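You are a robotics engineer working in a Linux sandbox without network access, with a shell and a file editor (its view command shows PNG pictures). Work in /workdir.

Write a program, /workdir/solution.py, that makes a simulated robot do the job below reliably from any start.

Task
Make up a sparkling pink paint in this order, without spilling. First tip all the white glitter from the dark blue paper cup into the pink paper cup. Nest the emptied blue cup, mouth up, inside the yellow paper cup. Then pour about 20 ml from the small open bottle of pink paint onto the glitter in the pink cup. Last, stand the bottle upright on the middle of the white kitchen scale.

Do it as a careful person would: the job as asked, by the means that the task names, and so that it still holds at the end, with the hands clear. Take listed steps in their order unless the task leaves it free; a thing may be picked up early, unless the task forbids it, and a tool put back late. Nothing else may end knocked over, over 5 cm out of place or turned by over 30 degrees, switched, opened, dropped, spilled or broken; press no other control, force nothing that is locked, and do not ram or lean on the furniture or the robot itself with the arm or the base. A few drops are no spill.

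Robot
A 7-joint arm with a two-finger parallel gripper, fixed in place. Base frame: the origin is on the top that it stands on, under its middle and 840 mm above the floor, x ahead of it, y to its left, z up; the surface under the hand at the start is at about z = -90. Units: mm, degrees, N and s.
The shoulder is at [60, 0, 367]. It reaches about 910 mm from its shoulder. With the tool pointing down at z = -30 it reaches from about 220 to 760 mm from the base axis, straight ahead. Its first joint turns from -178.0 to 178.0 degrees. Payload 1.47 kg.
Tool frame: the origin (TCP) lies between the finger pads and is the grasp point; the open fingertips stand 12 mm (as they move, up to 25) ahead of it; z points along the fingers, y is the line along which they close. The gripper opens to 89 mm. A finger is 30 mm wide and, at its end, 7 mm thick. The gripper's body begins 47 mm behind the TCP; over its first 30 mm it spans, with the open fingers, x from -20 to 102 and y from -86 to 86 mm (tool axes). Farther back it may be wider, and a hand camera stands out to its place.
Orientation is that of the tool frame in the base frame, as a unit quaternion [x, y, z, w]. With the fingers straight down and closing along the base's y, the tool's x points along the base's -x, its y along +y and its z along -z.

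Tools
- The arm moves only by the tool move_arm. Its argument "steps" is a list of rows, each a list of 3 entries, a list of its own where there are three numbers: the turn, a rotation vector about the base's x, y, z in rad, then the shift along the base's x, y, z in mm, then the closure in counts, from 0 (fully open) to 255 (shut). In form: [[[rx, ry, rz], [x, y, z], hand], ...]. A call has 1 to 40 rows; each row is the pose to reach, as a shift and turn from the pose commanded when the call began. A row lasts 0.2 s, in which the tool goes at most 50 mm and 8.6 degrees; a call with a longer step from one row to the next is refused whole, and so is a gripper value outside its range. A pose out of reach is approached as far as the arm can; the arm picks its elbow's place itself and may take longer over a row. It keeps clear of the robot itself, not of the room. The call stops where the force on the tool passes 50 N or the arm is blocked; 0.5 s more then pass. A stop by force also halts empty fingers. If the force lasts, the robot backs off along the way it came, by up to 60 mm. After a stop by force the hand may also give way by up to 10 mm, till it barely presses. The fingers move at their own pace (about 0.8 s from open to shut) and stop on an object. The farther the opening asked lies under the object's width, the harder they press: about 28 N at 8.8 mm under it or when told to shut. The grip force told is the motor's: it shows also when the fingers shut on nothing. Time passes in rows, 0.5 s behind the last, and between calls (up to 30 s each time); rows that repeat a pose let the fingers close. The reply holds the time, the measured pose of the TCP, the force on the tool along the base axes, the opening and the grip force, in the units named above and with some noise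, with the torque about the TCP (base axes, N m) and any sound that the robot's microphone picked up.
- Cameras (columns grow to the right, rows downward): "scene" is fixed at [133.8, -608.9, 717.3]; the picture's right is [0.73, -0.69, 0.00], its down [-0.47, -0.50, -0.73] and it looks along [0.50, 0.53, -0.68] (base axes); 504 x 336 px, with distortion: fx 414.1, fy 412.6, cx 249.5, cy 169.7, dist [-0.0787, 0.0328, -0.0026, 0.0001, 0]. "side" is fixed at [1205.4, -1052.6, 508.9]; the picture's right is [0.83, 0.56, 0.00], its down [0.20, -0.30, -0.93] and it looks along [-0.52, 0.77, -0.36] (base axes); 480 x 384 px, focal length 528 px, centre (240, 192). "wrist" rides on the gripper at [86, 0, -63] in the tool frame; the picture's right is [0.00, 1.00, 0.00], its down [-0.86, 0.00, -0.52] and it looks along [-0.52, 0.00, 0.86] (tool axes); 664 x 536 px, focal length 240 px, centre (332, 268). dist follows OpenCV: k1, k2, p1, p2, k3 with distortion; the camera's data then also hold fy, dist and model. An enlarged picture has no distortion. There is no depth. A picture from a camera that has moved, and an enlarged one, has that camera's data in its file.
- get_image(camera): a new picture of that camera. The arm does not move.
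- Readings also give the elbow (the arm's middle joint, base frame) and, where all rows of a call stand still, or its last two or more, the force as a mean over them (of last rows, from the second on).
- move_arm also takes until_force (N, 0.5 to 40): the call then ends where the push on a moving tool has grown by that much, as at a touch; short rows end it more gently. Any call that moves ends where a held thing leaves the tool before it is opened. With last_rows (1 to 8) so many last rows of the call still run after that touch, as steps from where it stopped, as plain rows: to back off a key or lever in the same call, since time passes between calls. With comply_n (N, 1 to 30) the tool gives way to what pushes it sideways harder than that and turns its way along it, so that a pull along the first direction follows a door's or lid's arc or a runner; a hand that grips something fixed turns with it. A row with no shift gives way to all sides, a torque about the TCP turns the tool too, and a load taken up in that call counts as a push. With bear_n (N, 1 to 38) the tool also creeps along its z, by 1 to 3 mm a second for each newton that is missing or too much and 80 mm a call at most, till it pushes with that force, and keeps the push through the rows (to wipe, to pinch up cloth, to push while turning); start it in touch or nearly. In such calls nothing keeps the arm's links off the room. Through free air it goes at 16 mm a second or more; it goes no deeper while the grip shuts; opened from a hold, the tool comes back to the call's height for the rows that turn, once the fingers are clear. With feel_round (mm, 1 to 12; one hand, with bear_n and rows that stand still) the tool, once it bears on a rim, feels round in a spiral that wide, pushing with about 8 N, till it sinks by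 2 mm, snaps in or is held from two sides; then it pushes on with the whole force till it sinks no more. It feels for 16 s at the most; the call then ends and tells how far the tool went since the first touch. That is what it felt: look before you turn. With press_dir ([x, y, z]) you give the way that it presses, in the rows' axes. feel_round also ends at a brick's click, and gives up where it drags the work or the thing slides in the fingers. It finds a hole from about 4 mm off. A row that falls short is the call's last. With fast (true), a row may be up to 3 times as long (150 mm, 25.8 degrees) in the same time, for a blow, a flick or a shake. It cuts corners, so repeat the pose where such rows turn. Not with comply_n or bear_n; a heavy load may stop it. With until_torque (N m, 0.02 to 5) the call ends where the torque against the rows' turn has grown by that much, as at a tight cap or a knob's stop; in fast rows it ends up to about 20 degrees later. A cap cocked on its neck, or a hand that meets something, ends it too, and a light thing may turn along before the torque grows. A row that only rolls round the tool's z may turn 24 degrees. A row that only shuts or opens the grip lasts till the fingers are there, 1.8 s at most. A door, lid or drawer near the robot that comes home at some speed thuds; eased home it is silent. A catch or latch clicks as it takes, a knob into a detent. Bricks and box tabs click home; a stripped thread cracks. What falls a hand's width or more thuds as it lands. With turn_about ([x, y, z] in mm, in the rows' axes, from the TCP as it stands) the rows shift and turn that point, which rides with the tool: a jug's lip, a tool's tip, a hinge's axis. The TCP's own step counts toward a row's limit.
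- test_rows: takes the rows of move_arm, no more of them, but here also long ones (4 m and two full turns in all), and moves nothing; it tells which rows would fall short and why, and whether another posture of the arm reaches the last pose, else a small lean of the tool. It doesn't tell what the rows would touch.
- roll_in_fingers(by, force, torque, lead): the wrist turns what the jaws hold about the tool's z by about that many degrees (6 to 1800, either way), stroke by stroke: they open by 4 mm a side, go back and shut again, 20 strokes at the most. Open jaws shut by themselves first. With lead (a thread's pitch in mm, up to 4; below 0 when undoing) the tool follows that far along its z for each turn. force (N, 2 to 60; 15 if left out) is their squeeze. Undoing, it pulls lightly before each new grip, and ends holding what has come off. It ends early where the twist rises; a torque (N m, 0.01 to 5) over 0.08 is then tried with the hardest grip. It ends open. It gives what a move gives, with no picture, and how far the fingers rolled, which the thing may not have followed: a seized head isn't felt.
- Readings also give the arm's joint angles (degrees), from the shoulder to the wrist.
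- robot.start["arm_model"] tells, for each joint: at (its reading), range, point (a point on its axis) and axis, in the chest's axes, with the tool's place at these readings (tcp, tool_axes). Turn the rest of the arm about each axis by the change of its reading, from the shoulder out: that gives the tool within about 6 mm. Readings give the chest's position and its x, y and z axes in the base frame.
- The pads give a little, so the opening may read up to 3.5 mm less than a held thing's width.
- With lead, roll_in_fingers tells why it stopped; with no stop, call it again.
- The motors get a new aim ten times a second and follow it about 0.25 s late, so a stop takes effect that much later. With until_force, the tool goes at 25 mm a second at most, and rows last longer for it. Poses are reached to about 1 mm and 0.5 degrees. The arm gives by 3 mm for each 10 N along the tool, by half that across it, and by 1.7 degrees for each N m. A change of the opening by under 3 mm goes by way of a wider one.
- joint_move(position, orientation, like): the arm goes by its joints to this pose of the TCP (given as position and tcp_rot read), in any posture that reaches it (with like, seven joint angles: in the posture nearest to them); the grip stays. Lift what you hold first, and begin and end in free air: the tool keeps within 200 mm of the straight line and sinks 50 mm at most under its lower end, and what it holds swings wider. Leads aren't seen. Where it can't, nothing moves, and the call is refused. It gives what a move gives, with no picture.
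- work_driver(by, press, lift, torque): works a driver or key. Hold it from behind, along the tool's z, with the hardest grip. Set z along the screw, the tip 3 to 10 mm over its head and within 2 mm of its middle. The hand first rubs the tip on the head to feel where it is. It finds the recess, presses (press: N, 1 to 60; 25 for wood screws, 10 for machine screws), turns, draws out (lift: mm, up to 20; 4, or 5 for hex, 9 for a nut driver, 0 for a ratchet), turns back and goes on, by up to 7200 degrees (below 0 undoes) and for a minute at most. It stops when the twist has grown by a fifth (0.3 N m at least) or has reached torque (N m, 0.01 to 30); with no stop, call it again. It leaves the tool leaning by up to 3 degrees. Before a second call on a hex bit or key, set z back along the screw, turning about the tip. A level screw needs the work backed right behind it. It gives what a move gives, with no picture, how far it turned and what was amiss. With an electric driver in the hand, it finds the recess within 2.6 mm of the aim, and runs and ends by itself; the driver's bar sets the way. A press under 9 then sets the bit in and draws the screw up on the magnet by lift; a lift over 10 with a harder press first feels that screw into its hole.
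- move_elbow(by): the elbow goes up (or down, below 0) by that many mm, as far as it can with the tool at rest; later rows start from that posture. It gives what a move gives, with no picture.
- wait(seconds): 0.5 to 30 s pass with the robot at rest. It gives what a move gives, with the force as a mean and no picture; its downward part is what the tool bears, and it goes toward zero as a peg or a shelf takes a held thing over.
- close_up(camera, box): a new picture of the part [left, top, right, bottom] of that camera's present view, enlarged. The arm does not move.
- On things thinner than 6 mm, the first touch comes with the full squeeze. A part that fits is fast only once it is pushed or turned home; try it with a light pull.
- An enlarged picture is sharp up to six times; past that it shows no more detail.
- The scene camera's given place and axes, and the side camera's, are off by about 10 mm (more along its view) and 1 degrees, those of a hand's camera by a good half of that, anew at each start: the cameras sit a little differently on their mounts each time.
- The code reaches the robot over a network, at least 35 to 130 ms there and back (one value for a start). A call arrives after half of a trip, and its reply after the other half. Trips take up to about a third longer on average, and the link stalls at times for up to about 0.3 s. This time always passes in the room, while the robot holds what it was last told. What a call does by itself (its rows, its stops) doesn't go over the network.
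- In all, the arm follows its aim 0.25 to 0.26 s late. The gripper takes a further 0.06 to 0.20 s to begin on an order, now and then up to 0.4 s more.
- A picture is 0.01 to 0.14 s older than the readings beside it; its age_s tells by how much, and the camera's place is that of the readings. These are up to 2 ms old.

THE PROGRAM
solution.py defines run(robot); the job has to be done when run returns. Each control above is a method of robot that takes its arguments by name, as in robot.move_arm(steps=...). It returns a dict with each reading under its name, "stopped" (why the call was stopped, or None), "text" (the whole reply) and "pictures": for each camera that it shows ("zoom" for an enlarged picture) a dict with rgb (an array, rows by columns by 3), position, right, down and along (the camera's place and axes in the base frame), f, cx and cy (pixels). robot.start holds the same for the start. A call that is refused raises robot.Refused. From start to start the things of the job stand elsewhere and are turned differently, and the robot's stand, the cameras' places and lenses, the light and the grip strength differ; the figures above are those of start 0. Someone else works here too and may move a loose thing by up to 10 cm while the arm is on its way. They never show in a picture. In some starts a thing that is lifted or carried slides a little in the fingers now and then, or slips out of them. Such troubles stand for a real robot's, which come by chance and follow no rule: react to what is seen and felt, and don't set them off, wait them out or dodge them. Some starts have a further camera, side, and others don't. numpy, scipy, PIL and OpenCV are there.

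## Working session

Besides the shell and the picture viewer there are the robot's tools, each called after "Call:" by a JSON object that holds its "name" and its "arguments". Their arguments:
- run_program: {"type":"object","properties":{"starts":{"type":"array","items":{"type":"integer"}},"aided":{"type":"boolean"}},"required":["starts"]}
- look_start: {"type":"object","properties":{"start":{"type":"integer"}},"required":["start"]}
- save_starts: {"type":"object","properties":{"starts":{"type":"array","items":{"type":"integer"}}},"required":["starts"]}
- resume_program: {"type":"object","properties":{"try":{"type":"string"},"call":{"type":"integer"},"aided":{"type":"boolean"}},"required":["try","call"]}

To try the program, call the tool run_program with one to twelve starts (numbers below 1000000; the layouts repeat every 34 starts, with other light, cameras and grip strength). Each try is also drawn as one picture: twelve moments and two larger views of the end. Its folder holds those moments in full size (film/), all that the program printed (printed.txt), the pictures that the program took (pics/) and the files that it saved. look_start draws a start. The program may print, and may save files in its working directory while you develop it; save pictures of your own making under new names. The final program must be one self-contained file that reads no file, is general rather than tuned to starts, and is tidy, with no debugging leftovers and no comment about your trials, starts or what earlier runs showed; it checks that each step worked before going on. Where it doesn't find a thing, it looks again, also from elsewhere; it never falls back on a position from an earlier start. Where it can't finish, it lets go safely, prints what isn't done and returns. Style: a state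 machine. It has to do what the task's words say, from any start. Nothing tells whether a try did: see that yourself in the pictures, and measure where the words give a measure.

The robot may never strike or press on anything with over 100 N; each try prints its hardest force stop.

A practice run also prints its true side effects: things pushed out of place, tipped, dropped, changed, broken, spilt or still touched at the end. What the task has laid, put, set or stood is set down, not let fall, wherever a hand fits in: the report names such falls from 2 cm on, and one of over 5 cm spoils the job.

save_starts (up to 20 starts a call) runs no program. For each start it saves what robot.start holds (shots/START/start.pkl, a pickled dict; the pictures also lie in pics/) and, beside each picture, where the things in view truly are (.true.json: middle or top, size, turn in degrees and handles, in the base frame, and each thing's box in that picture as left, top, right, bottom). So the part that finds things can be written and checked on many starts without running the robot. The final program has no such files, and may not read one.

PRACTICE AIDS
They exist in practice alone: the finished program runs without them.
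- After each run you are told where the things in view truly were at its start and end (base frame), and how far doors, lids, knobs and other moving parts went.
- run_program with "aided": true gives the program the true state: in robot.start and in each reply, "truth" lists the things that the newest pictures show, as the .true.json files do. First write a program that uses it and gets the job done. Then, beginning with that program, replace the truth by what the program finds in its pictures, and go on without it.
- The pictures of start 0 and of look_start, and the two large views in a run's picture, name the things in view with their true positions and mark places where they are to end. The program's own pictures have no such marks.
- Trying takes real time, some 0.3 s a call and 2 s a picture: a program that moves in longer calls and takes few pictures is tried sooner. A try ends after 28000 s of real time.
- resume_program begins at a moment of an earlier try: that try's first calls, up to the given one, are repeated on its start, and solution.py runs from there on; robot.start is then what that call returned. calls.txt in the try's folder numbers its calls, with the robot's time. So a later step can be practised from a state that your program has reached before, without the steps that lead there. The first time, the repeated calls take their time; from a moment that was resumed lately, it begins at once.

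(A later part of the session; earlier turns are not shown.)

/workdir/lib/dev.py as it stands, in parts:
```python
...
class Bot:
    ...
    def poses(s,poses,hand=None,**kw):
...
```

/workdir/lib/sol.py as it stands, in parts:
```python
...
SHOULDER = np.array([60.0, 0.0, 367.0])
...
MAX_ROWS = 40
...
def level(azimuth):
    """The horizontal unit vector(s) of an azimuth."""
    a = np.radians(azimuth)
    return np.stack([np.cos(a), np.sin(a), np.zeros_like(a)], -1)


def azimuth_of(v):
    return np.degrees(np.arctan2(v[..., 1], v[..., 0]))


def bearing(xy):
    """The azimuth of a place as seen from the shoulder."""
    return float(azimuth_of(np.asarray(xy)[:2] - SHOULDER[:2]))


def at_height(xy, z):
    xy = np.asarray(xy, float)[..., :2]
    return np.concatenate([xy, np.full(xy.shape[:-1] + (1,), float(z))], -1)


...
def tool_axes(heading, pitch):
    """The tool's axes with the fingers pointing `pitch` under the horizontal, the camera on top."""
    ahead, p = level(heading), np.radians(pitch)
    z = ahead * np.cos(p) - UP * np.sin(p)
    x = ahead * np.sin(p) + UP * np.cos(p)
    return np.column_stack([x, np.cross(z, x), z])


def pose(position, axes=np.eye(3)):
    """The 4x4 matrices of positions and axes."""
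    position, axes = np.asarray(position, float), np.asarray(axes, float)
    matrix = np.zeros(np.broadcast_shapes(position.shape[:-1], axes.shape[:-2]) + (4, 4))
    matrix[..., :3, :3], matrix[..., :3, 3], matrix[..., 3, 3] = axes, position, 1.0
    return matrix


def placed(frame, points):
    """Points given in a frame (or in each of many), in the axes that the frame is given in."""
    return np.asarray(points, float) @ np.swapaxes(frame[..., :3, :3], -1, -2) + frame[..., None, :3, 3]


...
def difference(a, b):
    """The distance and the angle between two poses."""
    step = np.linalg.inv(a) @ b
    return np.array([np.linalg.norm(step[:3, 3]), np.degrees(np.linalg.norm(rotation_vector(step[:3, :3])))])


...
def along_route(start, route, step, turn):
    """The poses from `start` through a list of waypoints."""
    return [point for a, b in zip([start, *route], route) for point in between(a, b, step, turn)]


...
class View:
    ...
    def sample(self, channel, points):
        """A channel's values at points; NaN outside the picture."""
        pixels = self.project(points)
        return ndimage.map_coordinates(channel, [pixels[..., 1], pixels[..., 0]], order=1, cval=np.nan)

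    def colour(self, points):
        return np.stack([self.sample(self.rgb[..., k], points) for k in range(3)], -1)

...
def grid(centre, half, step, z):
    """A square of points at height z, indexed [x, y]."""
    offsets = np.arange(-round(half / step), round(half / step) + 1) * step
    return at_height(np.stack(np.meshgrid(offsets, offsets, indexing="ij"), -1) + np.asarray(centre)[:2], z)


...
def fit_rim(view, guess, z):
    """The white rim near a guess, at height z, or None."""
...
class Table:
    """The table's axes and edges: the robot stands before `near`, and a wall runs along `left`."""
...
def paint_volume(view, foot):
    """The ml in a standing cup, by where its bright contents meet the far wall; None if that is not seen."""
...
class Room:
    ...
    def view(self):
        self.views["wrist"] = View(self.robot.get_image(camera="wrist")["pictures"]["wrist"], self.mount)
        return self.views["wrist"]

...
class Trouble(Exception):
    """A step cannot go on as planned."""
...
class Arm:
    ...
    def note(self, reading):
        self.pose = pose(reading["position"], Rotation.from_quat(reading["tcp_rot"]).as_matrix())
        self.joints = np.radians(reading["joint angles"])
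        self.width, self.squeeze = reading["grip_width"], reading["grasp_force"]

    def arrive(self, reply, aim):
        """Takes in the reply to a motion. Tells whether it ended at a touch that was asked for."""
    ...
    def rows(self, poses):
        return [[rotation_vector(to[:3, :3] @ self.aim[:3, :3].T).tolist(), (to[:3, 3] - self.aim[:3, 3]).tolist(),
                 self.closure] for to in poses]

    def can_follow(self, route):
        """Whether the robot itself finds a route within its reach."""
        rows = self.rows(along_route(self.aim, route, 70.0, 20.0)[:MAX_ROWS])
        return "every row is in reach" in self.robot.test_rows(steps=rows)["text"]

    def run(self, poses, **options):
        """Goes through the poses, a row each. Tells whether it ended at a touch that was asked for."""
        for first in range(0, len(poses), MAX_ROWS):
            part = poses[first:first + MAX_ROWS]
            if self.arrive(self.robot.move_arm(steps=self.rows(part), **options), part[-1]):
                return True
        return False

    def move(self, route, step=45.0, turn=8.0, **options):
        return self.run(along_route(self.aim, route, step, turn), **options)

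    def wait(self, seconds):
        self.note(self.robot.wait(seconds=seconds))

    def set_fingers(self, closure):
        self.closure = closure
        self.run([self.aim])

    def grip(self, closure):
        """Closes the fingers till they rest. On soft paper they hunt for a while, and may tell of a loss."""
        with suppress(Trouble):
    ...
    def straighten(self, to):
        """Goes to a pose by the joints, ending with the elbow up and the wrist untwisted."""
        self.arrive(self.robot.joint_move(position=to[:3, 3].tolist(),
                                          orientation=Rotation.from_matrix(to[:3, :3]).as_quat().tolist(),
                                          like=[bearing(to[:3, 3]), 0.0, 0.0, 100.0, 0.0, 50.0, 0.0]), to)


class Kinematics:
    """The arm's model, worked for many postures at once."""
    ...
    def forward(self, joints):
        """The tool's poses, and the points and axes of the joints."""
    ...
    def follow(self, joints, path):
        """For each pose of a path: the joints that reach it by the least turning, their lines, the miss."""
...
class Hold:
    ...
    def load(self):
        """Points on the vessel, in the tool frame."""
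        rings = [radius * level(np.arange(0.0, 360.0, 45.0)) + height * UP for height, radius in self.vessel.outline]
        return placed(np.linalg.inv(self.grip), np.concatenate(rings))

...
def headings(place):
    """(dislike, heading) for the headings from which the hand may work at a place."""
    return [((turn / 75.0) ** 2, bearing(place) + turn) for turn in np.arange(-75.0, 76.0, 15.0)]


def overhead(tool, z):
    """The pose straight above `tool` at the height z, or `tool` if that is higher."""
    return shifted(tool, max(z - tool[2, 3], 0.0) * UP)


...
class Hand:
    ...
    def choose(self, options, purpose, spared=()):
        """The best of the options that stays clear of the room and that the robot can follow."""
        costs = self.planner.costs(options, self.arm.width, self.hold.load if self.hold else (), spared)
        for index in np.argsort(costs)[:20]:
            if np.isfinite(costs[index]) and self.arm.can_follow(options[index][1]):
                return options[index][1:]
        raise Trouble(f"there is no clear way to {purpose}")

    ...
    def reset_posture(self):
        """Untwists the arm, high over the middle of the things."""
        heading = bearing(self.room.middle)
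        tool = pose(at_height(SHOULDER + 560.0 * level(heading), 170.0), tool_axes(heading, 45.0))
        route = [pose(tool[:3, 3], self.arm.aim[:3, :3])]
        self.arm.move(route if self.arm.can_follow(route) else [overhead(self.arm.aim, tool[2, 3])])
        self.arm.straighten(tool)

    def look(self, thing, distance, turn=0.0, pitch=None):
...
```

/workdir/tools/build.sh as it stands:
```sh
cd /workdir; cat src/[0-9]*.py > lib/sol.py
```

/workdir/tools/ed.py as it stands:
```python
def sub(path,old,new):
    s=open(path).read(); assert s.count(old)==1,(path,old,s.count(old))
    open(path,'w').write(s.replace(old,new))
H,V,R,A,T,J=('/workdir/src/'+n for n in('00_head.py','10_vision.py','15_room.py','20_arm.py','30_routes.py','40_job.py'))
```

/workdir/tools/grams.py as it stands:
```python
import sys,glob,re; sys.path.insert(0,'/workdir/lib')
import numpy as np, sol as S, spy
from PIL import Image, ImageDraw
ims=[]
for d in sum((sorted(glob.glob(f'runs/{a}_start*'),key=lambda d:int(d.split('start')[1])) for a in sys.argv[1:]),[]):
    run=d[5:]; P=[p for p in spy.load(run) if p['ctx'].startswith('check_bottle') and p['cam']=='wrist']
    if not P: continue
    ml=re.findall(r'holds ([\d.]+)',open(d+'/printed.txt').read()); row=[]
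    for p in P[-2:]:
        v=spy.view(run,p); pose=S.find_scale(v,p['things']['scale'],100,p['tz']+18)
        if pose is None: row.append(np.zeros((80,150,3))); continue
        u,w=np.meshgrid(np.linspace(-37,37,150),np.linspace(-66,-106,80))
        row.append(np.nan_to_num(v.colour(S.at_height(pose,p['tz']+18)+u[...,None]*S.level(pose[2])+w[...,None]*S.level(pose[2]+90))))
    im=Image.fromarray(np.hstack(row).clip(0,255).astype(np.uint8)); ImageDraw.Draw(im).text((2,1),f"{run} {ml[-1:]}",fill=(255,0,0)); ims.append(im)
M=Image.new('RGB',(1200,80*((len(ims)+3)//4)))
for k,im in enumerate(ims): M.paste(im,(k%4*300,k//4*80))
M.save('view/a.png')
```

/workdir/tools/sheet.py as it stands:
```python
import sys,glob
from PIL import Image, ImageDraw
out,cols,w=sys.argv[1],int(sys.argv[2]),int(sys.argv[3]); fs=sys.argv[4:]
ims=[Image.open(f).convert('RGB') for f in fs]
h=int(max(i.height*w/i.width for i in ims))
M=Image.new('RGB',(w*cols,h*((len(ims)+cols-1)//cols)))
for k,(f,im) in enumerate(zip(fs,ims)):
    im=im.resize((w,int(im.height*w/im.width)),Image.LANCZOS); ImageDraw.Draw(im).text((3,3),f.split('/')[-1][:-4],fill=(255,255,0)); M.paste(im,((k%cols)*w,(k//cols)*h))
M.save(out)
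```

View /workdir/runs/029_start42/film.png

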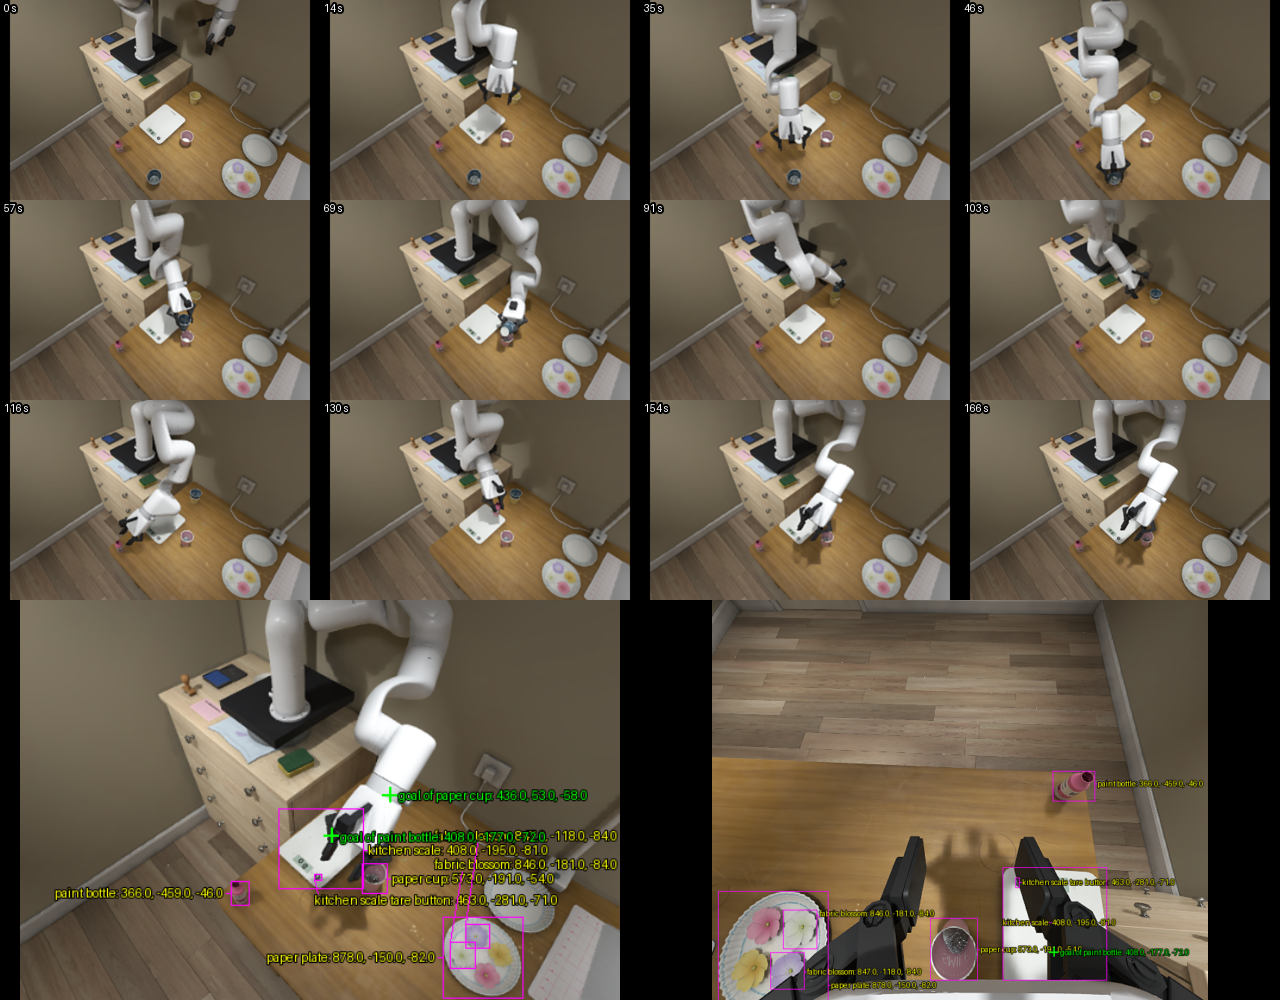

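```bash
cd /workdir; sed -n 241p runs/029_start42/log.txt; grep -n "measure_table" runs/029_start42/log.txt; cat runs/029_start42/calls.txt | sed -n 110,116p | cut -c1-400; cat > tools/t_elbow.py <<'E'
import sys,re,glob,pickle; sys.path.insert(0,'/workdir/lib')
import numpy as np, sol as S
np.set_printoptions(precision=0,suppress=True,linewidth=200)
K=S.Kinematics(pickle.load(open('shots/0/start.pkl','rb'))); out=[]
for d in sorted(sum((glob.glob(f'runs/{a}_start*') for a in sys.argv[1:]),[])):
    txt=open(d+'/log.txt').read(); T=re.findall(r'\[measure_table\] \[(.*)\]',txt)
    if not T: continue
    T=S.Table(*map(float,T[-1].split()))
    for m in re.finditer(r'^\s*(\d+) (\S+)\s+(move|join)\d* t=\S+ p=\[(.*?)\].*? q=\[(.*?)\]',txt,re.M):
        q=np.radians(np.array(m.group(5).split(','),float)); tool,pts,ax=K.forward(q[None])
        e=pts[0,3]; out.append((T.left+S.WALL_GAP-e@S.level(T.heading+90),d[5:],m.group(1),m.group(2),np.degrees(q),e,T.left))
out.sort(key=lambda o:o[0]); seen=set()
for o in out:
    if (o[1],o[3]) in seen: continue
    seen.add((o[1],o[3])); print(round(o[0]),*o[1:6],round(o[6]))
    if len(seen)>24: break
print(len(out))
E
python3 tools/t_elbow.py 024 026 028 029
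```

```text
113 recover/reset_posture        move7 t=148.8 p=[523.2, -328.4, 152.4] F=[0.4, 0.2, 0.4] w=60.2 g=0.0 q=[44, 77, -68, 121, 60, 20, 36] stopped in row 7: the arm was blocked (upper arm on something outside); the commanded pose is now the measured one {'the upper arm leant on something, up to 46 N': '', 'hardest press of base, trunk or arm so far': '45 N', 'stops so far': 1, 'stopped in row 7': 'the arm was blocked (upper arm on something outside); the commanded pose is now the measured one'}
15:      [measure_table] [   0.2  300.   208.  -512. ]
33:      [measure_table] [   0.6  302.   206.  -514. ]
110 144.4 s move_arm
111 146.0 s move_arm
112 146.1 s test_rows
113 148.8 s move_arm
114 148.9 s test_rows
115 150.7 s move_arm
116 150.8 s test_rows
67 029_start42 115 recover/reset_posture [ 45.  77. -69. 120.  58.  21.  38.] [300. 170. 415.] 206
116 026_start19 16 survey/look [ 34.  74. -60.  88. -95. -34. 153.] [325. 124. 423.] 210
124 024_start10 9 survey/look [ 35.  40. -23. 148. -19. -37.  24.] [257. 112. 560.] 208
126 029_start23 16 survey/look [114.  74. -60. 127. -35. -22. 114.] [-16. 282. 423.] 310
127 024_start6 13 survey/look [ 55.  64. -42. 145.   1. -48.  58.] [250. 210. 460.] 306
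127 028_start23 16 survey/look [114.  74. -61. 127. -36. -23. 115.] [-15. 282. 423.] 310
130 026_start3 16 survey/look [ 99.  73. -61. 120. -44. -20. 120.] [ 61. 291. 428.] 266
132 024_start12 126 stand_bottle/locate/look [ 90.  54.  16. 144.  76. -70.  17.] [ 46. 267. 498.] 260
133 024_start5 9 survey/look [ 28.  65. -44. 124.  -9. -34.  61.] [326. 100. 457.] 202
133 026_start1 10 survey/look [ -3.  60. -34. 133. -16. -54.  38.] [334. -44. 476.] 310
134 026_start16 16 survey/look [ 55.  59. -35. 142.   6. -46.  46.] [242. 207. 481.] 314
135 026_start16 98 pour_paint/begin_pour/tilt [ 54.  66. -47.  98.  68.  31. 100.] [257. 206. 454.] 314
138 026_start2 18 take_cup/take/reset_posture [ 47.  58. -75. 131. -55. -32. 104.] [272. 152. 511.] 262
138 028_start12 16 survey/look [ 95.  67. -47. 136.  -8. -42.  67.] [ 74. 286. 449.] 260
140 026_start18 202 take_bottle/take/surround/locate/look [ 27.  35.   5. 155.  78. -39.  16.] [246. 100. 577.] 212
141 028_start7 191 check_paint/locate/look [ 30.  52. -40. 122.  12.  -8.  49.] [298.  99. 516.] 212
142 024_start11 9 survey/look [ 92.  62. -37. 138. -15. -59.  41.] [ 82. 279. 468.] 250
142 024_start8 13 survey/look [ 31.  51. -51. 143. -36. -33.  74.] [294.  93. 526.] 206
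142 024_start12 13 survey/look [ 94.  67. -47. 136.  -8. -43.  67.] [ 79. 286. 449.] 260
143 029_start45 10 survey/look [ 93.  63. -38. 140. -15. -61.  42.] [ 78. 281. 463.] 258
145 029_start42 16 survey/look [ 31.  50. -50. 143. -35. -33.  72.] [292.  92. 530.] 206
146 026_start2 16 survey/look [ 38.  69. -50. 102. -47.  -8. 113.] [310. 144. 441.] 262
146 026_start17 16 survey/look [127.  66. -43. 126.  -8. -37.  60.] [-82. 248. 451.] 194
149 028_start18 16 survey/look [ 25.  59. -32. 134. -15. -55.  36.] [320.  91. 480.] 212
150 026_start16 102 pour_paint [ 50.  63. -43.  98.  62.  27. 102.] [267. 190. 466.] 314
2715
```

```bash
cd /workdir; cat > tools/t_elbow2.py <<'E'
import sys,re,glob,pickle; sys.path.insert(0,'/workdir/lib')
import numpy as np, sol as S
np.set_printoptions(precision=0,suppress=True,linewidth=200)
K=S.Kinematics(pickle.load(open('shots/0/start.pkl','rb'))); out=[]
for d in sorted(sum((glob.glob(f'runs/{a}_start*') for a in sys.argv[1:]),[])):
    txt=open(d+'/log.txt').read(); prev=None
    for m in re.finditer(r'^\s*(\d+) (\S+)\s+(move|join)\d* t=\S+ p=\[(.*?)\].*? q=\[(.*?)\]',txt,re.M):
        q=np.radians(np.array(m.group(5).split(','),float)); c=m.group(2).split('/')[-1]
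        if prev is not None and m.group(3)=='move' and c in('look','hover','reset_posture','surround','begin_pour'):
            a,b=K.forward(prev[None])[0],K.forward(q[None]); path=S.along_route(a,[b[0]],50.,13.)
            j,pts,_,miss=K.follow(prev[None],path)
            out.append((np.linalg.norm(pts[-1,0,3]-b[1][0,3]),d[5:],m.group(1),m.group(2),np.degrees(prev),np.degrees(q),np.degrees(j[-1,0])))
        prev=q
out.sort(key=lambda o:-o[0]); print(len(out),np.percentile([o[0] for o in out],[50,90,95,99,100]))
for o in out[:12]+[o for o in out if o[1]=='029_start42' and o[2]=='113']: print(round(o[0]),*o[1:])
E
python3 tools/t_elbow2.py 024 026 028 029
```

```text
1231 [  2.  12.  19.  39. 444.]
444 026_start17 267 take_bottle/take/surround/locate/look [ 54.  37.  -6. 135. -96. -39.  14.] [  12.   88.   74.  159. -136.   97.  113.] [119.  32.   7. 154.  62. -41.   6.]
441 026_start17 300 take_bottle/take/surround/locate/look [ 52.  37.  -5. 135. -96. -38.  13.] [  12.   88.   74.  159. -136.   96.  113.] [117.  32.   9. 154.  61. -42.   6.]
441 026_start17 201 take_bottle/take/surround/locate/look [ 53.  37.  -5. 135. -96. -38.  13.] [  12.   88.   75.  159. -136.   96.  113.] [117.  31.   9. 154.  61. -42.   6.]
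434 026_start17 234 take_bottle/take/surround/locate/look [ 53.  37.  -5. 135. -96. -38.  13.] [  13.   86.   75.  159. -135.   95.  114.] [117.  32.   9. 154.  61. -42.   5.]
166 024_start13 122 stand_bottle/locate/look [57. 69.  0. 72. -1. -3.  1.] [  54.    2.   46.  161. -100.   37.  153.] [153.  29. -24. 158.  84. -31.   9.]
88 029_start37 16 survey/look [  40.   83.  -52.   36. -117.  -69.  125.] [ 68.  54. -43. 113. -68. -20. 100.] [  45.   45.  -16.  106. -110.   -2.  128.]
69 029_start42 58 nest_cup/locate/look [-22.  24.   3. 146.   6. -12.  -6.] [-80.  46.  24. 146. -89. -27. -13.] [-96.  53.  36. 146. -96. -14. -12.]
68 028_start22 130 check_bottle/locate/look [-24.  44.  42. 157.  63. -66.  -4.] [ -7.  18.  47. 163.  91. -48.  -7.] [-26.  29.  64. 163.  87. -60.  -7.]
62 028_start17 16 survey/look [ 46.  51.  34. 100. -42.  32.   9.] [106.  51. -14. 103. -79.  30. 137.] [122.  56. -33. 105. -61.  18. 130.]
57 028_start20 16 survey/look [-39.  56.  31.  86. -41.  38.  23.] [  11.   54.  -21.   98. -101.   15.  144.] [ 24.  61. -39.  97. -93.   3. 148.]
39 029_start49 115 check_paint/locate/look [ 27.  48.  22. 126. -65. -24.   0.] [107.  46.  -3. 122.  73. -35. -18.] [118.  47. -15. 124.  71. -28. -11.]
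39 026_start7 16 survey/look [-57.  54.  37.  97. -46.  36.  10.] [ -7.  50.  -1. 101. -86.  38. 137.] [  4.  51. -15. 101. -77.  30. 135.]
10 029_start42 113 recover/reset_posture [-14.  50. -25. 129.  44. -30.  15.] [ 44.  77. -68. 121.  60.  20.  36.] [ 45.  79. -69. 121.  63.  22.  34.]
```

```bash
cd /workdir; python3 - <<'E'
import sys; sys.path.insert(0,'tools')
from ed import *
sub(J,'''        heading = bearing(self.room.middle)
        tool = pose(at_height(SHOULDER + 560.0 * level(heading), 170.0), tool_axes(heading, 45.0))
        route = [pose(tool[:3, 3], self.arm.aim[:3, :3])]
        self.arm.move(route if self.arm.can_follow(route) else [overhead(self.arm.aim, tool[2, 3])])
        self.arm.straighten(tool)
''','''        place = at_height(SHOULDER + 560.0 * level(bearing(self.room.middle)), 170.0)
        options = [(dislike, [pose(place, tool_axes(heading, 45.0))]) for dislike, heading in headings(place)]
        route = [overhead(self.arm.aim, place[2])]
        with suppress(Trouble):
            route, = self.choose(options, "raise the hand")
        self.arm.move(route)
        self.arm.straighten(pose(place, tool_axes(bearing(place), 45.0)))
''')
sub(A,'''            part = poses[first:first + MAX_ROWS]
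            if self.arrive(self.robot.move_arm(steps=self.rows(part), **options), part[-1]):
                return True
        return False
''','''            part = poses[first:first + MAX_ROWS]
            reply = self.robot.move_arm(steps=self.rows(part), **options)
            if "blocked" in (reply["stopped"] or ""):
                self.retreat(reply, [self.aim, *part])
            if self.arrive(reply, part[-1]):
                return True
        return False

    def retreat(self, reply, path):
        """Goes a little way back along a path on which the arm was blocked, and raises Trouble."""
        self.note(reply)
        self.aim = self.pose
        reached = np.argmin([difference(self.pose, point).sum() for point in path])
        back = along_route(self.aim, path[max(reached - 3, 0):max(reached, 1)][::-1], 30.0, 6.0)
        self.arrive(self.robot.move_arm(steps=self.rows(back)), back[-1])
        raise Trouble(reply["stopped"])
''')
E
sh tools/build.sh; sed -n '/check_glitter/,/^ *7[0-9] /p' runs/029_start21/log.txt | grep -v "truth\|costs" | cut -c1-200 | head -70; ls runs/029_start21/*.png | tr '\n' ' '
```

```text
 51 check_glitter/check_hold     PIC wrist wrist
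      [refine_slide] [-1.   0.1 -1.1  0.5  0.3] e-0.00 shares [44 70]
      [refine_slide] [-1.   0.  -0.7  0.5  0.2] e0.00 shares [45 69]
      [find_slide] [-1.   0.  -0.7  0.5  0.2]
      [check_hold] HOLDERR [-0.5  1.4 -2. ] tilt 1 vs 0
 52 check_glitter/enlarged       PIC zoom wrist
      [grainy_share] 0.051
 54 tip_glitter/begin_pour/locate/look move2 t=82.9 p=[313.4, -397.1, 82.3] F=[-0.4, -0.5, 0.1] w=52.4 g=2.4 q=[-66, 40, 9, 150, 3, -52, -7]  
 55 tip_glitter/begin_pour/locate/look/check_hold PIC wrist wrist
      [refine_slide] [-0.7  0.1  0.1  0.6  0.1] e0.00 shares [46 98]
      [refine_slide] [-0.8  0.1  0.3  0.6  0. ] e0.00 shares [46 98]
      [find_slide] [-0.7  0.1  0.1  0.6  0.1]
      [check_hold] HOLDERR [-0.5  1.5 -1.9] tilt 1 vs 0
      [update] bottle[ 268.3 -620.2] pink[ 376.2 -494. ] yellow[ 591.7 -389.1]
 56 tip_glitter/begin_pour/glance/enlarged PIC zoom scene
      [glance] pink [ 373. -498.] vs [ 376.2 -494. ]
 58 tip_glitter/begin_pour       move3 t=85.4 p=[364.3, -455.6, 73.8] F=[0.0, 0.2, -0.5] w=53.4 g=2.1 q=[-66, 44, 8, 135, -1, -41, -8]  
 59 tip_glitter/begin_pour/tilt  move13 t=88.5 p=[404.3, -478.3, 63.9] F=[0.2, -0.4, 0.5] w=52.7 g=2.1 q=[-42, 43, -14, 108, 58, 25, 34]  
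 60 tip_glitter/begin_pour/check_hold PIC wrist wrist
      [refine_slide] [-0.1 -0.7  1.1 10.1 -1.5] e0.02 shares [60 24]
      [refine_slide] [-0.4  0.2  1.8  0.6 -3.1] e0.04 shares [53 24]
      [find_slide] [-0.1 -0.7  1.1 10.1 -1.5]
      [check_hold] HOLDERR [-0.9 -4.8 -1.7] tilt 56 vs 58
PRINT TIP_GLITTER: the blue cup is not seen to sit firmly in the fingers
 61 recover/end_pour/tilt        move25 t=94.6 p=[363.0, -456.7, 72.7] F=[0.1, 0.5, 0.1] w=52.7 g=1.9 q=[-37, 45, -18, 135, -1, -40, 4]  
 62 recover/check_hold           PIC wrist wrist
      [refine_slide] [ -1.1   0.8  -1.8 -11.6  -0.8] e0.02 shares [57 60]
      [refine_slide] [-1.1  0.5  0.1 -1.3 -0.3] e0.02 shares [59 18]
      [find_slide] [ -1.1   0.8  -1.8 -11.6  -0.8]
      [check_hold] HOLDERR [ 0.7  0.8 -0.5] tilt 13 vs 11
 63 recover/rise                 move1 t=95.9 p=[362.4, -456.9, 89.7] F=[-0.4, -0.7, -0.1] w=52.7 g=2.7 q=[-37, 41, -18, 137, -2, -38, 4]  
 64 check_glitter/check_hold     PIC wrist wrist
      [refine_slide] [ 0.3 -0.3  0.7 -0.1 -0.1] e0.02 shares [57 58]
      [refine_slide] [ 0.3 -0.3  0.8 -0.  -0.1] e0.02 shares [57 58]
      [find_slide] [ 0.3 -0.3  0.7 -0.1 -0.1]
      [check_hold] HOLDERR [ 1.2  0.  -0.7] tilt 13 vs 11
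 65 check_glitter/enlarged       PIC zoom wrist
      [grainy_share] 0.012
 67 check_glitter/locate/look    move3 t=98.0 p=[329.4, -424.2, 88.9] F=[0.2, 0.8, -0.6] w=53.2 g=2.2 q=[-58, 28, -2, 138, -14, -8, 12]  
 68 check_glitter/locate/look/check_hold PIC wrist wrist
      [refine_slide] [-5.9  1.3 -6.   0.1 -4.5] e0.04 shares [38 52]
      [refine_slide] [ 0.5  0.5  0.8 -0.1 -0.6] e0.03 shares [53 50]
      [find_slide] [ 0.5  0.5  0.8 -0.1 -0.6]
      [check_hold] HOLDERR [ 0.8  0.9 -1. ] tilt 19 vs 19
      [update] bottle[ 268.2 -618.5] pink[ 376.2 -494.2] yellow[ 591.3 -389.3]
 69 check_glitter/enlarged       PIC zoom wrist
      [grainy_share] 0.182
 71 nest_cup/locate/look         move5 t=101.2 p=[499.4, -322.8, 81.4] F=[-0.3, -0.2, 0.0] w=52.7 g=2.5 q=[-32, 40, -6, 136, -5, -37, 6]  
runs/029_start21/film.png runs/029_start21/p001.png runs/029_start21/p004.png runs/029_start21/p006.png runs/029_start21/p008.png runs/029_start21/p011.png runs/029_start21/p014.png runs/029_start21/p017.png runs/029_start21/p024.png runs/029_start21/p027.png runs/029_start21/p029.png runs/029_start21/p035.png runs/029_start21/p038.png runs/029_start21/p039.png runs/029_start21/p043.png runs/029_start21/p051.png runs/029_start21/p052.png runs/029_start21/p055.png runs/029_start21/p056.png runs/029_start21/p060.png runs/029_start21/p062.png runs/029_start21/p064.png runs/029_start21/p065.png runs/029_start21/p068.png runs/029_start21/p069.png runs/029_start21/p072.png runs/029_start21/p073.png runs/029_start21/p076.png runs/029_start21/p077.png runs/029_start21/p079.png runs/029_start21/p082.png runs/029_start21/p083.png runs/029_start21/p088.png runs/029_start21/p095.png runs/029_start21/p098.png runs/029_start21/p100.png runs/029_start21/p106.png runs/029_start21/p109.png runs/029_start21/p110.png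 runs/029_start21/p114.png runs/029_start21/p122.png runs/029_start21/p123.png runs/029_start21/p126.png runs/029_start21/p129.png runs/029_start21/p131.png runs/029_start21/p138.png runs/029_start21/p141.png 
```

```bash
cd /workdir; python3 tools/sheet.py view/a.png 3 500 runs/029_start21/p052.png runs/029_start21/p060.png runs/029_start21/p062.png runs/029_start21/p065.png runs/029_start23/p101.png runs/029_start23/p102.png; python3 tools/grams.py 029 >/dev/null 2>&1; cp view/a.png view/g.png; python3 tools/sheet.py view/a.png 3 500 runs/029_start21/p052.png runs/029_start21/p060.png runs/029_start21/p062.png runs/029_start21/p065.png runs/029_start23/p101.png runs/029_start23/p102.png
```

```text
(no output)
```

View /workdir/view/a.png

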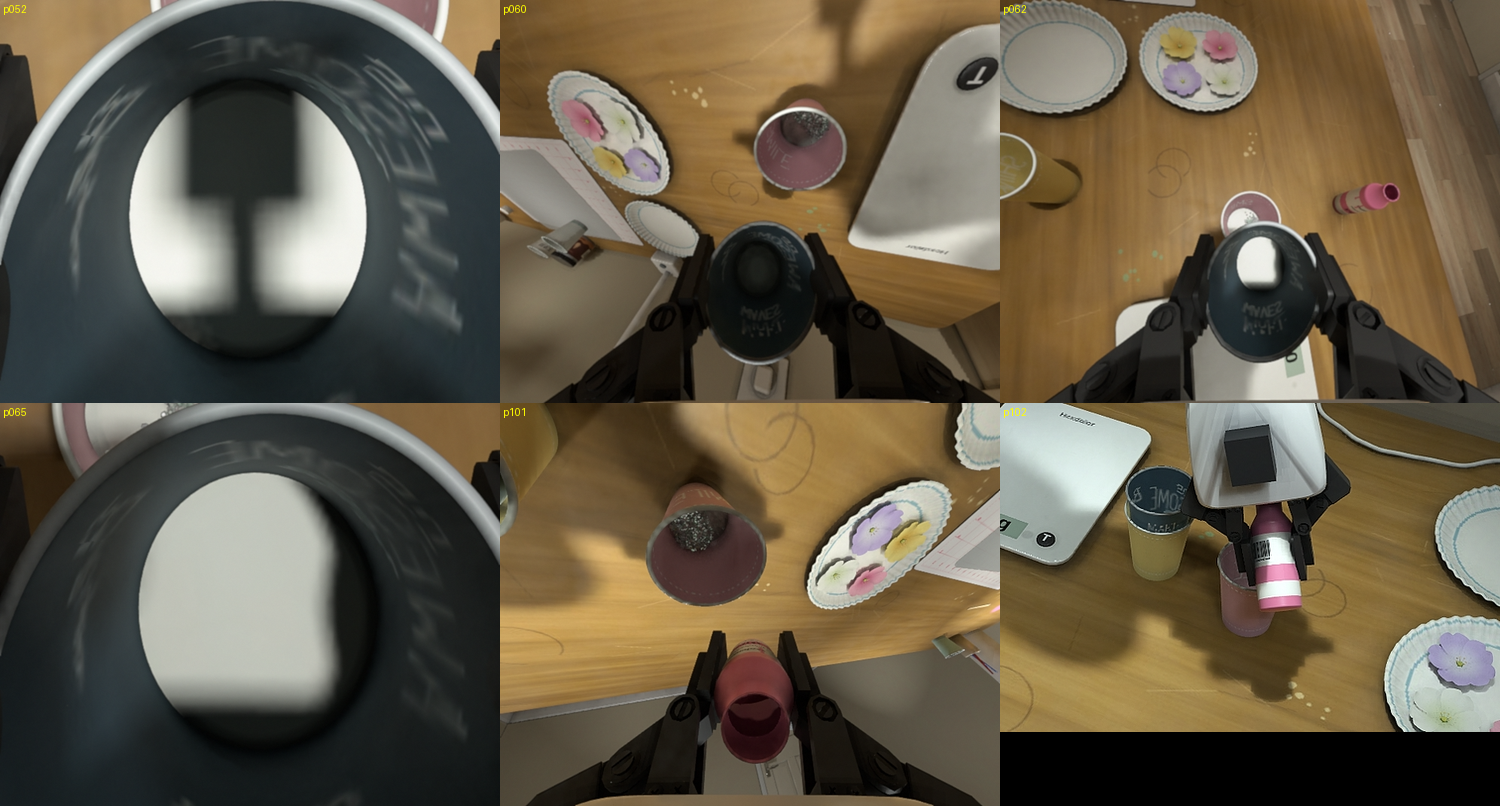

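View /workdir/view/g.png

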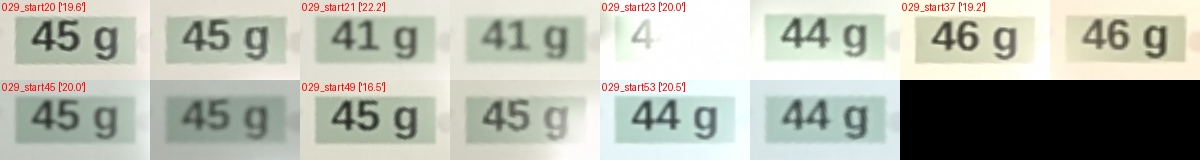

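```bash
cd /workdir; grep -n "check_paint\|paint_vol\|pour_paint" runs/029_start49/log.txt | cut -c1-190; F=$(grep "check_paint/enlarged" runs/029_start49/log.txt | awk '{printf "runs/029_start49/p%03d.png ",$1}'); G=$(grep -h "check_paint/enlarged" runs/029_start21/log.txt | awk '{printf "runs/029_start21/p%03d.png ",$1}'); K=$(grep -h "check_paint/enlarged" runs/029_start20/log.txt | awk '{printf "runs/029_start20/p%03d.png ",$1}'); L=$(grep -h "check_paint/enlarged" runs/029_start45/log.txt | awk '{printf "runs/029_start45/p%03d.png ",$1}'); python3 tools/sheet.py view/a.png 3 500 $F $G $K $L
```

```text
186: 94 pour_paint/begin_pour/locate/look move10 t=124.7 p=[185.5, 497.0, 81.5] F=[-0.1, -0.2, -0.1] w=32.2 g=27.9 q=[70, 40, 7, 143, 3, -44, -6]  
188: 95 pour_paint/begin_pour/locate/look/check_hold PIC wrist wrist
194: 96 pour_paint/begin_pour/glance/enlarged PIC zoom scene
197: 98 pour_paint/begin_pour        move4 t=127.2 p=[211.2, 602.3, 66.2] F=[0.2, -0.2, -0.6] w=32.2 g=27.6 q=[36, 58, 29, 111, -48, -14, -9]  
199: 99 pour_paint/begin_pour/tilt   move25 t=132.7 p=[191.4, 635.5, 34.8] F=[0.7, 0.0, 0.0] w=32.2 g=28.2 q=[81, 53, 3, 103, 36, -7, 71]  
201:100 pour_paint/begin_pour/check_hold PIC wrist wrist
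208:102 pour_paint/begin_pour/tilt   move2 t=134.4 p=[191.4, 635.2, 34.7] F=[-0.1, -0.4, -1.0] w=32.2 g=28.1 q=[81, 53, 3, 103, 36, -7, 71]  
209:103 pour_paint                   move14 t=138.0 p=[190.4, 635.1, 36.1] F=[0.4, -0.3, -0.1] w=32.2 g=27.8 q=[83, 53, 2, 103, 40, -6, 68]  
211:104 pour_paint/wait              wait t=141.6 p=[190.7, 634.8, 35.1] F=[-0.1, -0.4, 0.1] w=32.2 g=27.7 q=[82, 53, 2, 103, 40, -6, 68]  
213:105 pour_paint/end_pour/tilt     move25 t=147.1 p=[211.2, 602.6, 66.3] F=[0.3, 0.4, -0.4] w=32.2 g=27.8 q=[35, 58, 31, 112, -42, -14, -15]  
216:107 check_paint/locate/look      move4 t=148.7 p=[185.4, 497.2, 81.5] F=[-0.9, -0.6, -0.7] w=32.2 g=28.1 q=[70, 40, 7, 143, 4, -45, -6]  
218:108 check_paint/locate/look/check_hold PIC wrist wrist
224:109 check_paint/enlarged         PIC zoom wrist
225:      [paint_volume] 15.662499999999998
227:111 check_paint/locate/look      move4 t=150.8 p=[243.8, 497.7, 81.1] F=[-0.5, 0.3, 0.4] w=32.2 g=28.0 q=[27, 48, 22, 126, -65, -24, 0]  
229:112 check_paint/locate/look/check_hold PIC wrist wrist
235:113 check_paint/enlarged         PIC zoom wrist
236:      [paint_volume] 15.662499999999998
238:115 check_paint/locate/look      move8 t=153.7 p=[135.1, 526.5, 82.2] F=[-0.2, 0.5, -0.4] w=32.2 g=28.1 q=[107, 46, -3, 122, 73, -35, -18]  
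240:116 check_paint/locate/look/check_hold PIC wrist wrist
246:117 check_paint/enlarged         PIC zoom wrist
247:      [paint_volume] 16.537499999999998
```

View /workdir/view/a.png

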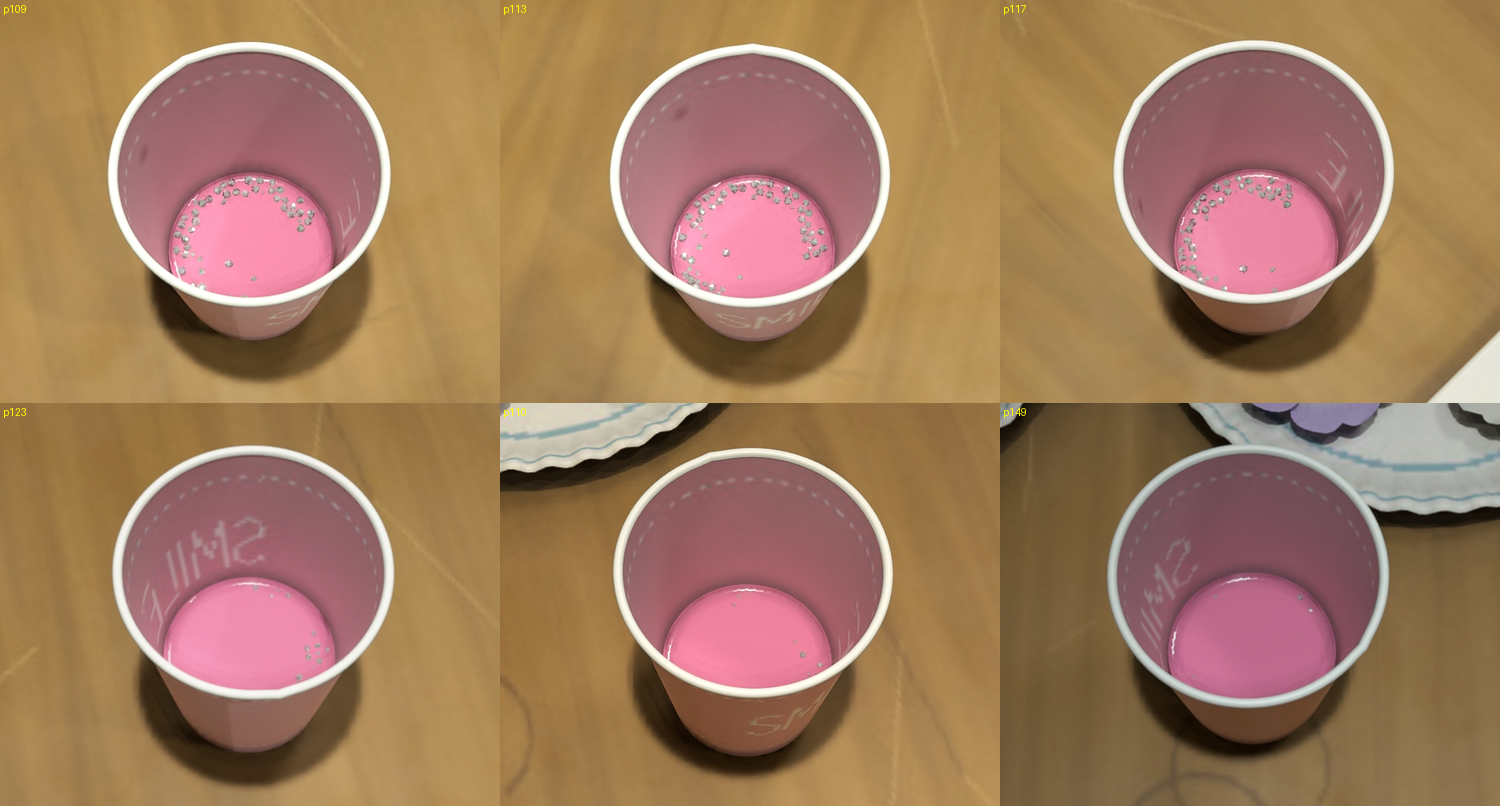

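```bash
cd /workdir; cat tools/grams.py; grep " pour_paint  \| pour_paint/begin_pour/tilt \|pour_paint/wait" runs/029_start21/log.txt | cut -c1-170; grep -A4 "pour_paint/begin_pour/check_hold" runs/029_start21/log.txt | cut -c1-150;  grep -A1 " pour_paint  " runs/029_start*/log.txt | cut -c1-170; cat > tools/t_prof.py <<'E'
import sys,glob,os; sys.path.insert(0,'/workdir/lib')
import numpy as np, sol as S, spy, cv2
from PIL import Image
np.set_printoptions(precision=1,suppress=True,linewidth=220); tiles=[]
for d in sorted(sum((glob.glob(f'runs/{a}_start*') for a in sys.argv[1:]),[])):
    run=d[5:]; P=[p for p in spy.load(run) if p['ctx']=='check_paint/enlarged']
    if not P: continue
    p=P[-1]; v=spy.view(run,p); foot=p['things']['pink']; rim=S.fit_rim(v,foot,foot[2]+S.RIM_HEIGHT); foot=S.at_height(rim.centre,foot[2])
    outward=S.level(S.azimuth_of(foot-v.place)+np.arange(-80,81,1.)); h=np.arange(6,28,0.1); r=S.FLOOR_RADIUS-0.7+S.WALL_SLOPE*(h-S.FLOOR_HEIGHT)
    im=np.nan_to_num(v.colour(foot+r[:,None,None]*outward+h[:,None,None]*S.UP))[::-1].astype(np.uint8).copy()
    for hh in(15,20): im[int((28-hh)*10),:12]=0
    cv2.putText(im,f"{run[4:]} {S.paint_volume(v,foot):.1f}",(2,14),0,0.45,(255,255,0)); cv2.putText(im,f"r{rim.radius:.1f} z{p['tz']:.1f}",(2,30),0,0.45,(255,255,0)); tiles.append(im)
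while len(tiles)%8: tiles.append(tiles[0]*0)
Image.fromarray(np.concatenate([np.concatenate(tiles[i:i+8],1) for i in range(0,len(tiles),8)])).save('view/a.png')
E
python3 tools/grams.py 024; cp view/a.png view/g.png; python3 tools/t_prof.py 024 029
```

```text
import sys,glob,re; sys.path.insert(0,'/workdir/lib')
import numpy as np, sol as S, spy
from PIL import Image, ImageDraw
ims=[]
for d in sum((sorted(glob.glob(f'runs/{a}_start*'),key=lambda d:int(d.split('start')[1])) for a in sys.argv[1:]),[]):
    run=d[5:]; P=[p for p in spy.load(run) if p['ctx'].startswith('check_bottle') and p['cam']=='wrist']
    if not P: continue
    ml=re.findall(r'holds ([\d.]+)',open(d+'/printed.txt').read()); row=[]
    for p in P[-2:]:
        v=spy.view(run,p); pose=S.find_scale(v,p['things']['scale'],100,p['tz']+18)
        if pose is None: row.append(np.zeros((80,150,3))); continue
        u,w=np.meshgrid(np.linspace(-37,37,150),np.linspace(-66,-106,80))
        row.append(np.nan_to_num(v.colour(S.at_height(pose,p['tz']+18)+u[...,None]*S.level(pose[2])+w[...,None]*S.level(pose[2]+90))))
    im=Image.fromarray(np.hstack(row).clip(0,255).astype(np.uint8)); ImageDraw.Draw(im).text((2,1),f"{run} {ml[-1:]}",fill=(255,0,0)); ims.append(im)
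M=Image.new('RGB',(1200,80*((len(ims)+3)//4)))
for k,im in enumerate(ims): M.paste(im,(k%4*300,k//4*80))
M.save('view/a.png')
113 pour_paint/begin_pour/tilt   move25 t=145.9 p=[378.2, -529.6, 34.9] F=[-0.1, -0.4, -0.5] w=32.6 g=26.0 q=[-103, 64, 45, 98, -65, 29, -101]  
116 pour_paint/begin_pour/tilt   move2 t=147.6 p=[378.1, -529.6, 35.0] F=[-0.4, 0.0, -0.5] w=32.6 g=25.9 q=[-103, 64, 45, 98, -65, 29, -101]  
117 pour_paint                   move14 t=151.1 p=[377.1, -530.3, 35.0] F=[0.7, 0.3, -0.2] w=31.6 g=25.7 q=[-99, 61, 40, 99, -58, 25, -104]  
118 pour_paint/wait              wait t=154.6 p=[377.2, -530.3, 35.0] F=[-0.5, -0.3, -0.6] w=31.6 g=25.6 q=[-99, 61, 40, 99, -58, 25, -104]  
114 pour_paint/begin_pour/check_hold PIC wrist wrist
      [refine_slide] [ 1.4 -1.1  1.1 -0.   2.4] e-0.00 shares [85 46 58  0  0]
      [refine_slide] [ 1.4 -1.1  1.1 -0.   2.4] e-0.00 shares [85 46 58  0  0]
      [find_slide] [ 1.4 -1.1  1.1 -0.   2.4]
      [check_hold] HOLDERR [ 0.6 -1.4 -0.7] tilt 55 vs 55
runs/029_start20/log.txt:104 pour_paint                   move14 t=146.1 p=[784.3, -205.5, 34.5] F=[-0.2, -0.2, 0.3] w=33.2 g=28.1 q=[-41, 87, 55, 49, -58, 50, -120]  
runs/029_start20/log.txt-        truth: bottle[786, -208, 32, 55]
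--
runs/029_start21/log.txt:117 pour_paint                   move14 t=151.1 p=[377.1, -530.3, 35.0] F=[0.7, 0.3, -0.2] w=31.6 g=25.7 q=[-99, 61, 40, 99, -58, 25, -104]  
runs/029_start21/log.txt-        truth: bottle[378, -533, 32, 57]
--
runs/029_start23/log.txt:117 pour_paint                   move14 t=158.1 p=[537.5, 425.9, 34.8] F=[0.3, 0.2, 0.0] w=32.5 g=28.1 q=[54, 52, -13, 102, -20, 6, -86]  
runs/029_start23/log.txt-        truth: bottle[542, 425, 32, 55]
--
runs/029_start37/log.txt:107 pour_paint                   move14 t=140.8 p=[603.1, 399.1, 35.4] F=[-0.8, -0.1, 0.2] w=31.3 g=22.2 q=[73, 71, -46, 84, 68, 36, 87]  
runs/029_start37/log.txt-        truth: bottle[603, 406, 34, 54]
--
runs/029_start45/log.txt:143 pour_paint                   move14 t=184.0 p=[599.0, 562.7, 35.4] F=[-0.3, -0.1, 0.2] w=31.9 g=23.6 q=[63, 78, -25, 58, 30, 21, 108]  
runs/029_start45/log.txt-144 pour_paint/wait              wait t=187.6 p=[599.1, 562.4, 36.4] F=[0.3, 0.3, -0.7] w=31.9 g=23.3 q=[62, 77, -25, 59, 30, 21, 108]  
--
runs/029_start49/log.txt:103 pour_paint                   move14 t=138.0 p=[190.4, 635.1, 36.1] F=[0.4, -0.3, -0.1] w=32.2 g=27.8 q=[83, 53, 2, 103, 40, -6, 68]  
runs/029_start49/log.txt-        truth: bottle[187, 638, 34, 55]
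--
runs/029_start53/log.txt:104 pour_paint                   move14 t=135.3 p=[714.3, -182.2, 41.4] F=[0.5, 0.7, -0.1] w=33.6 g=28.3 q=[-59, 74, 48, 88, -76, 23, -79]  
runs/029_start53/log.txt-        truth: bottle[718, -179, 33, 55]
```

View /workdir/view/a.png

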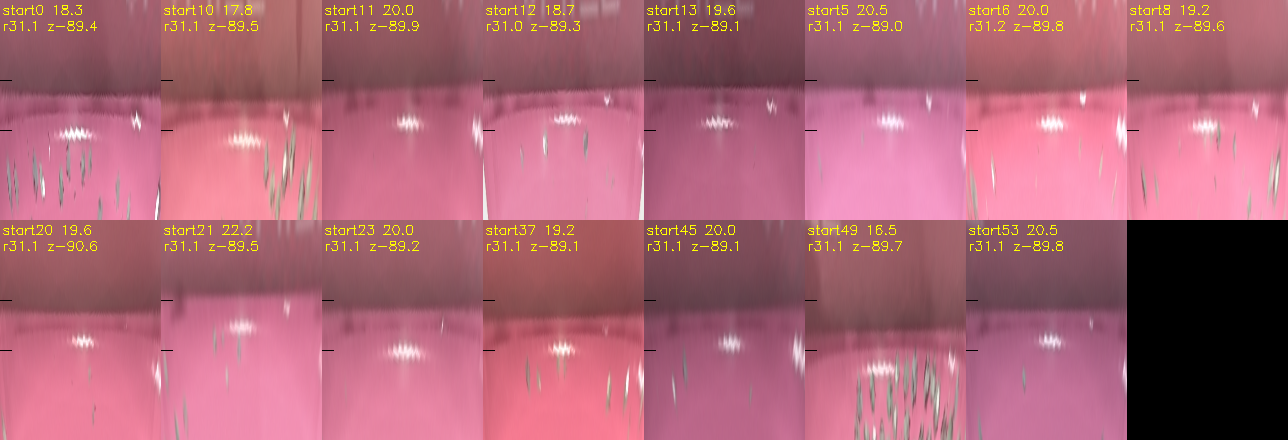

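View /workdir/view/g.png

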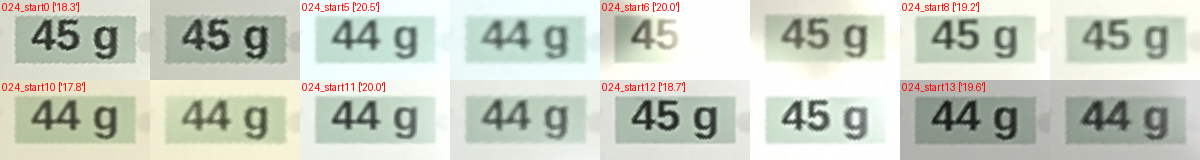

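```bash
cd /workdir; cat > tools/t_grain.py <<'E'
import sys,glob,os; sys.path.insert(0,'/workdir/lib')
import numpy as np, sol as S, spy
from scipy import ndimage
from scipy.spatial.transform import Rotation as R
np.set_printoptions(precision=3,suppress=True,linewidth=220)
def variants(view,frame):
    points=S.grid([0,0],17.,0.3,S.FLOOR_HEIGHT); m=np.linalg.norm(points[...,:2],axis=-1)<17
    im=ndimage.gaussian_filter(np.nan_to_num(view.sample(view.whiteness,S.placed(frame,points))),1.0)
    lines=[np.ones((1,11)),np.ones((11,1)),np.eye(9),np.eye(9)[::-1]]
    cl=[ndimage.grey_closing(im,footprint=l) for l in lines]
    a=ndimage.grey_closing(im,11)-im; b=np.min(cl[:2],0)-im; c=np.min(cl,0)-im; d=ndimage.grey_closing(im,7)-im
    return [(a>.12)[m].mean(),(d>.12)[m].mean(),(b>.12)[m].mean(),(b>.08)[m].mean(),(c>.08)[m].mean()]
B,K,F=[],[],[]
for d in sorted(sum((glob.glob(f'runs/{a}_start*') for a in sys.argv[1:]),[])):
    run=d[5:]; P=spy.load(run)
    for i,p in enumerate(P):
        if p['ctx']!='check_glitter/enlarged': continue
        v=spy.view(run,p); L=p['last']
        if 'locate' in P[i-1]['ctx']: K.append(variants(v,S.pose(p['things']['pink'])))
        else: B.append(variants(v,S.pose(L['position'],R.from_quat(L['tcp_rot']).as_matrix())@np.linalg.inv(p['grip'][1])))
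print(len(B),'blue top',np.sort(B,0)[-4:],sep='\n'); print(len(K),'pink low',np.sort(K,0)[:4],np.median(K,0),sep='\n')
E
python3 tools/t_grain.py 024 026 028 029
```

```text
37
blue top
[[0.036 0.009 0.    0.    0.   ]
 [0.039 0.009 0.    0.    0.   ]
 [0.047 0.01  0.    0.    0.   ]
 [0.051 0.014 0.    0.    0.   ]]
36
pink low
[[0.182 0.095 0.037 0.076 0.05 ]
 [0.183 0.104 0.042 0.082 0.052]
 [0.218 0.119 0.042 0.084 0.053]
 [0.229 0.127 0.042 0.087 0.055]]
[0.261 0.167 0.07  0.12  0.083]
```

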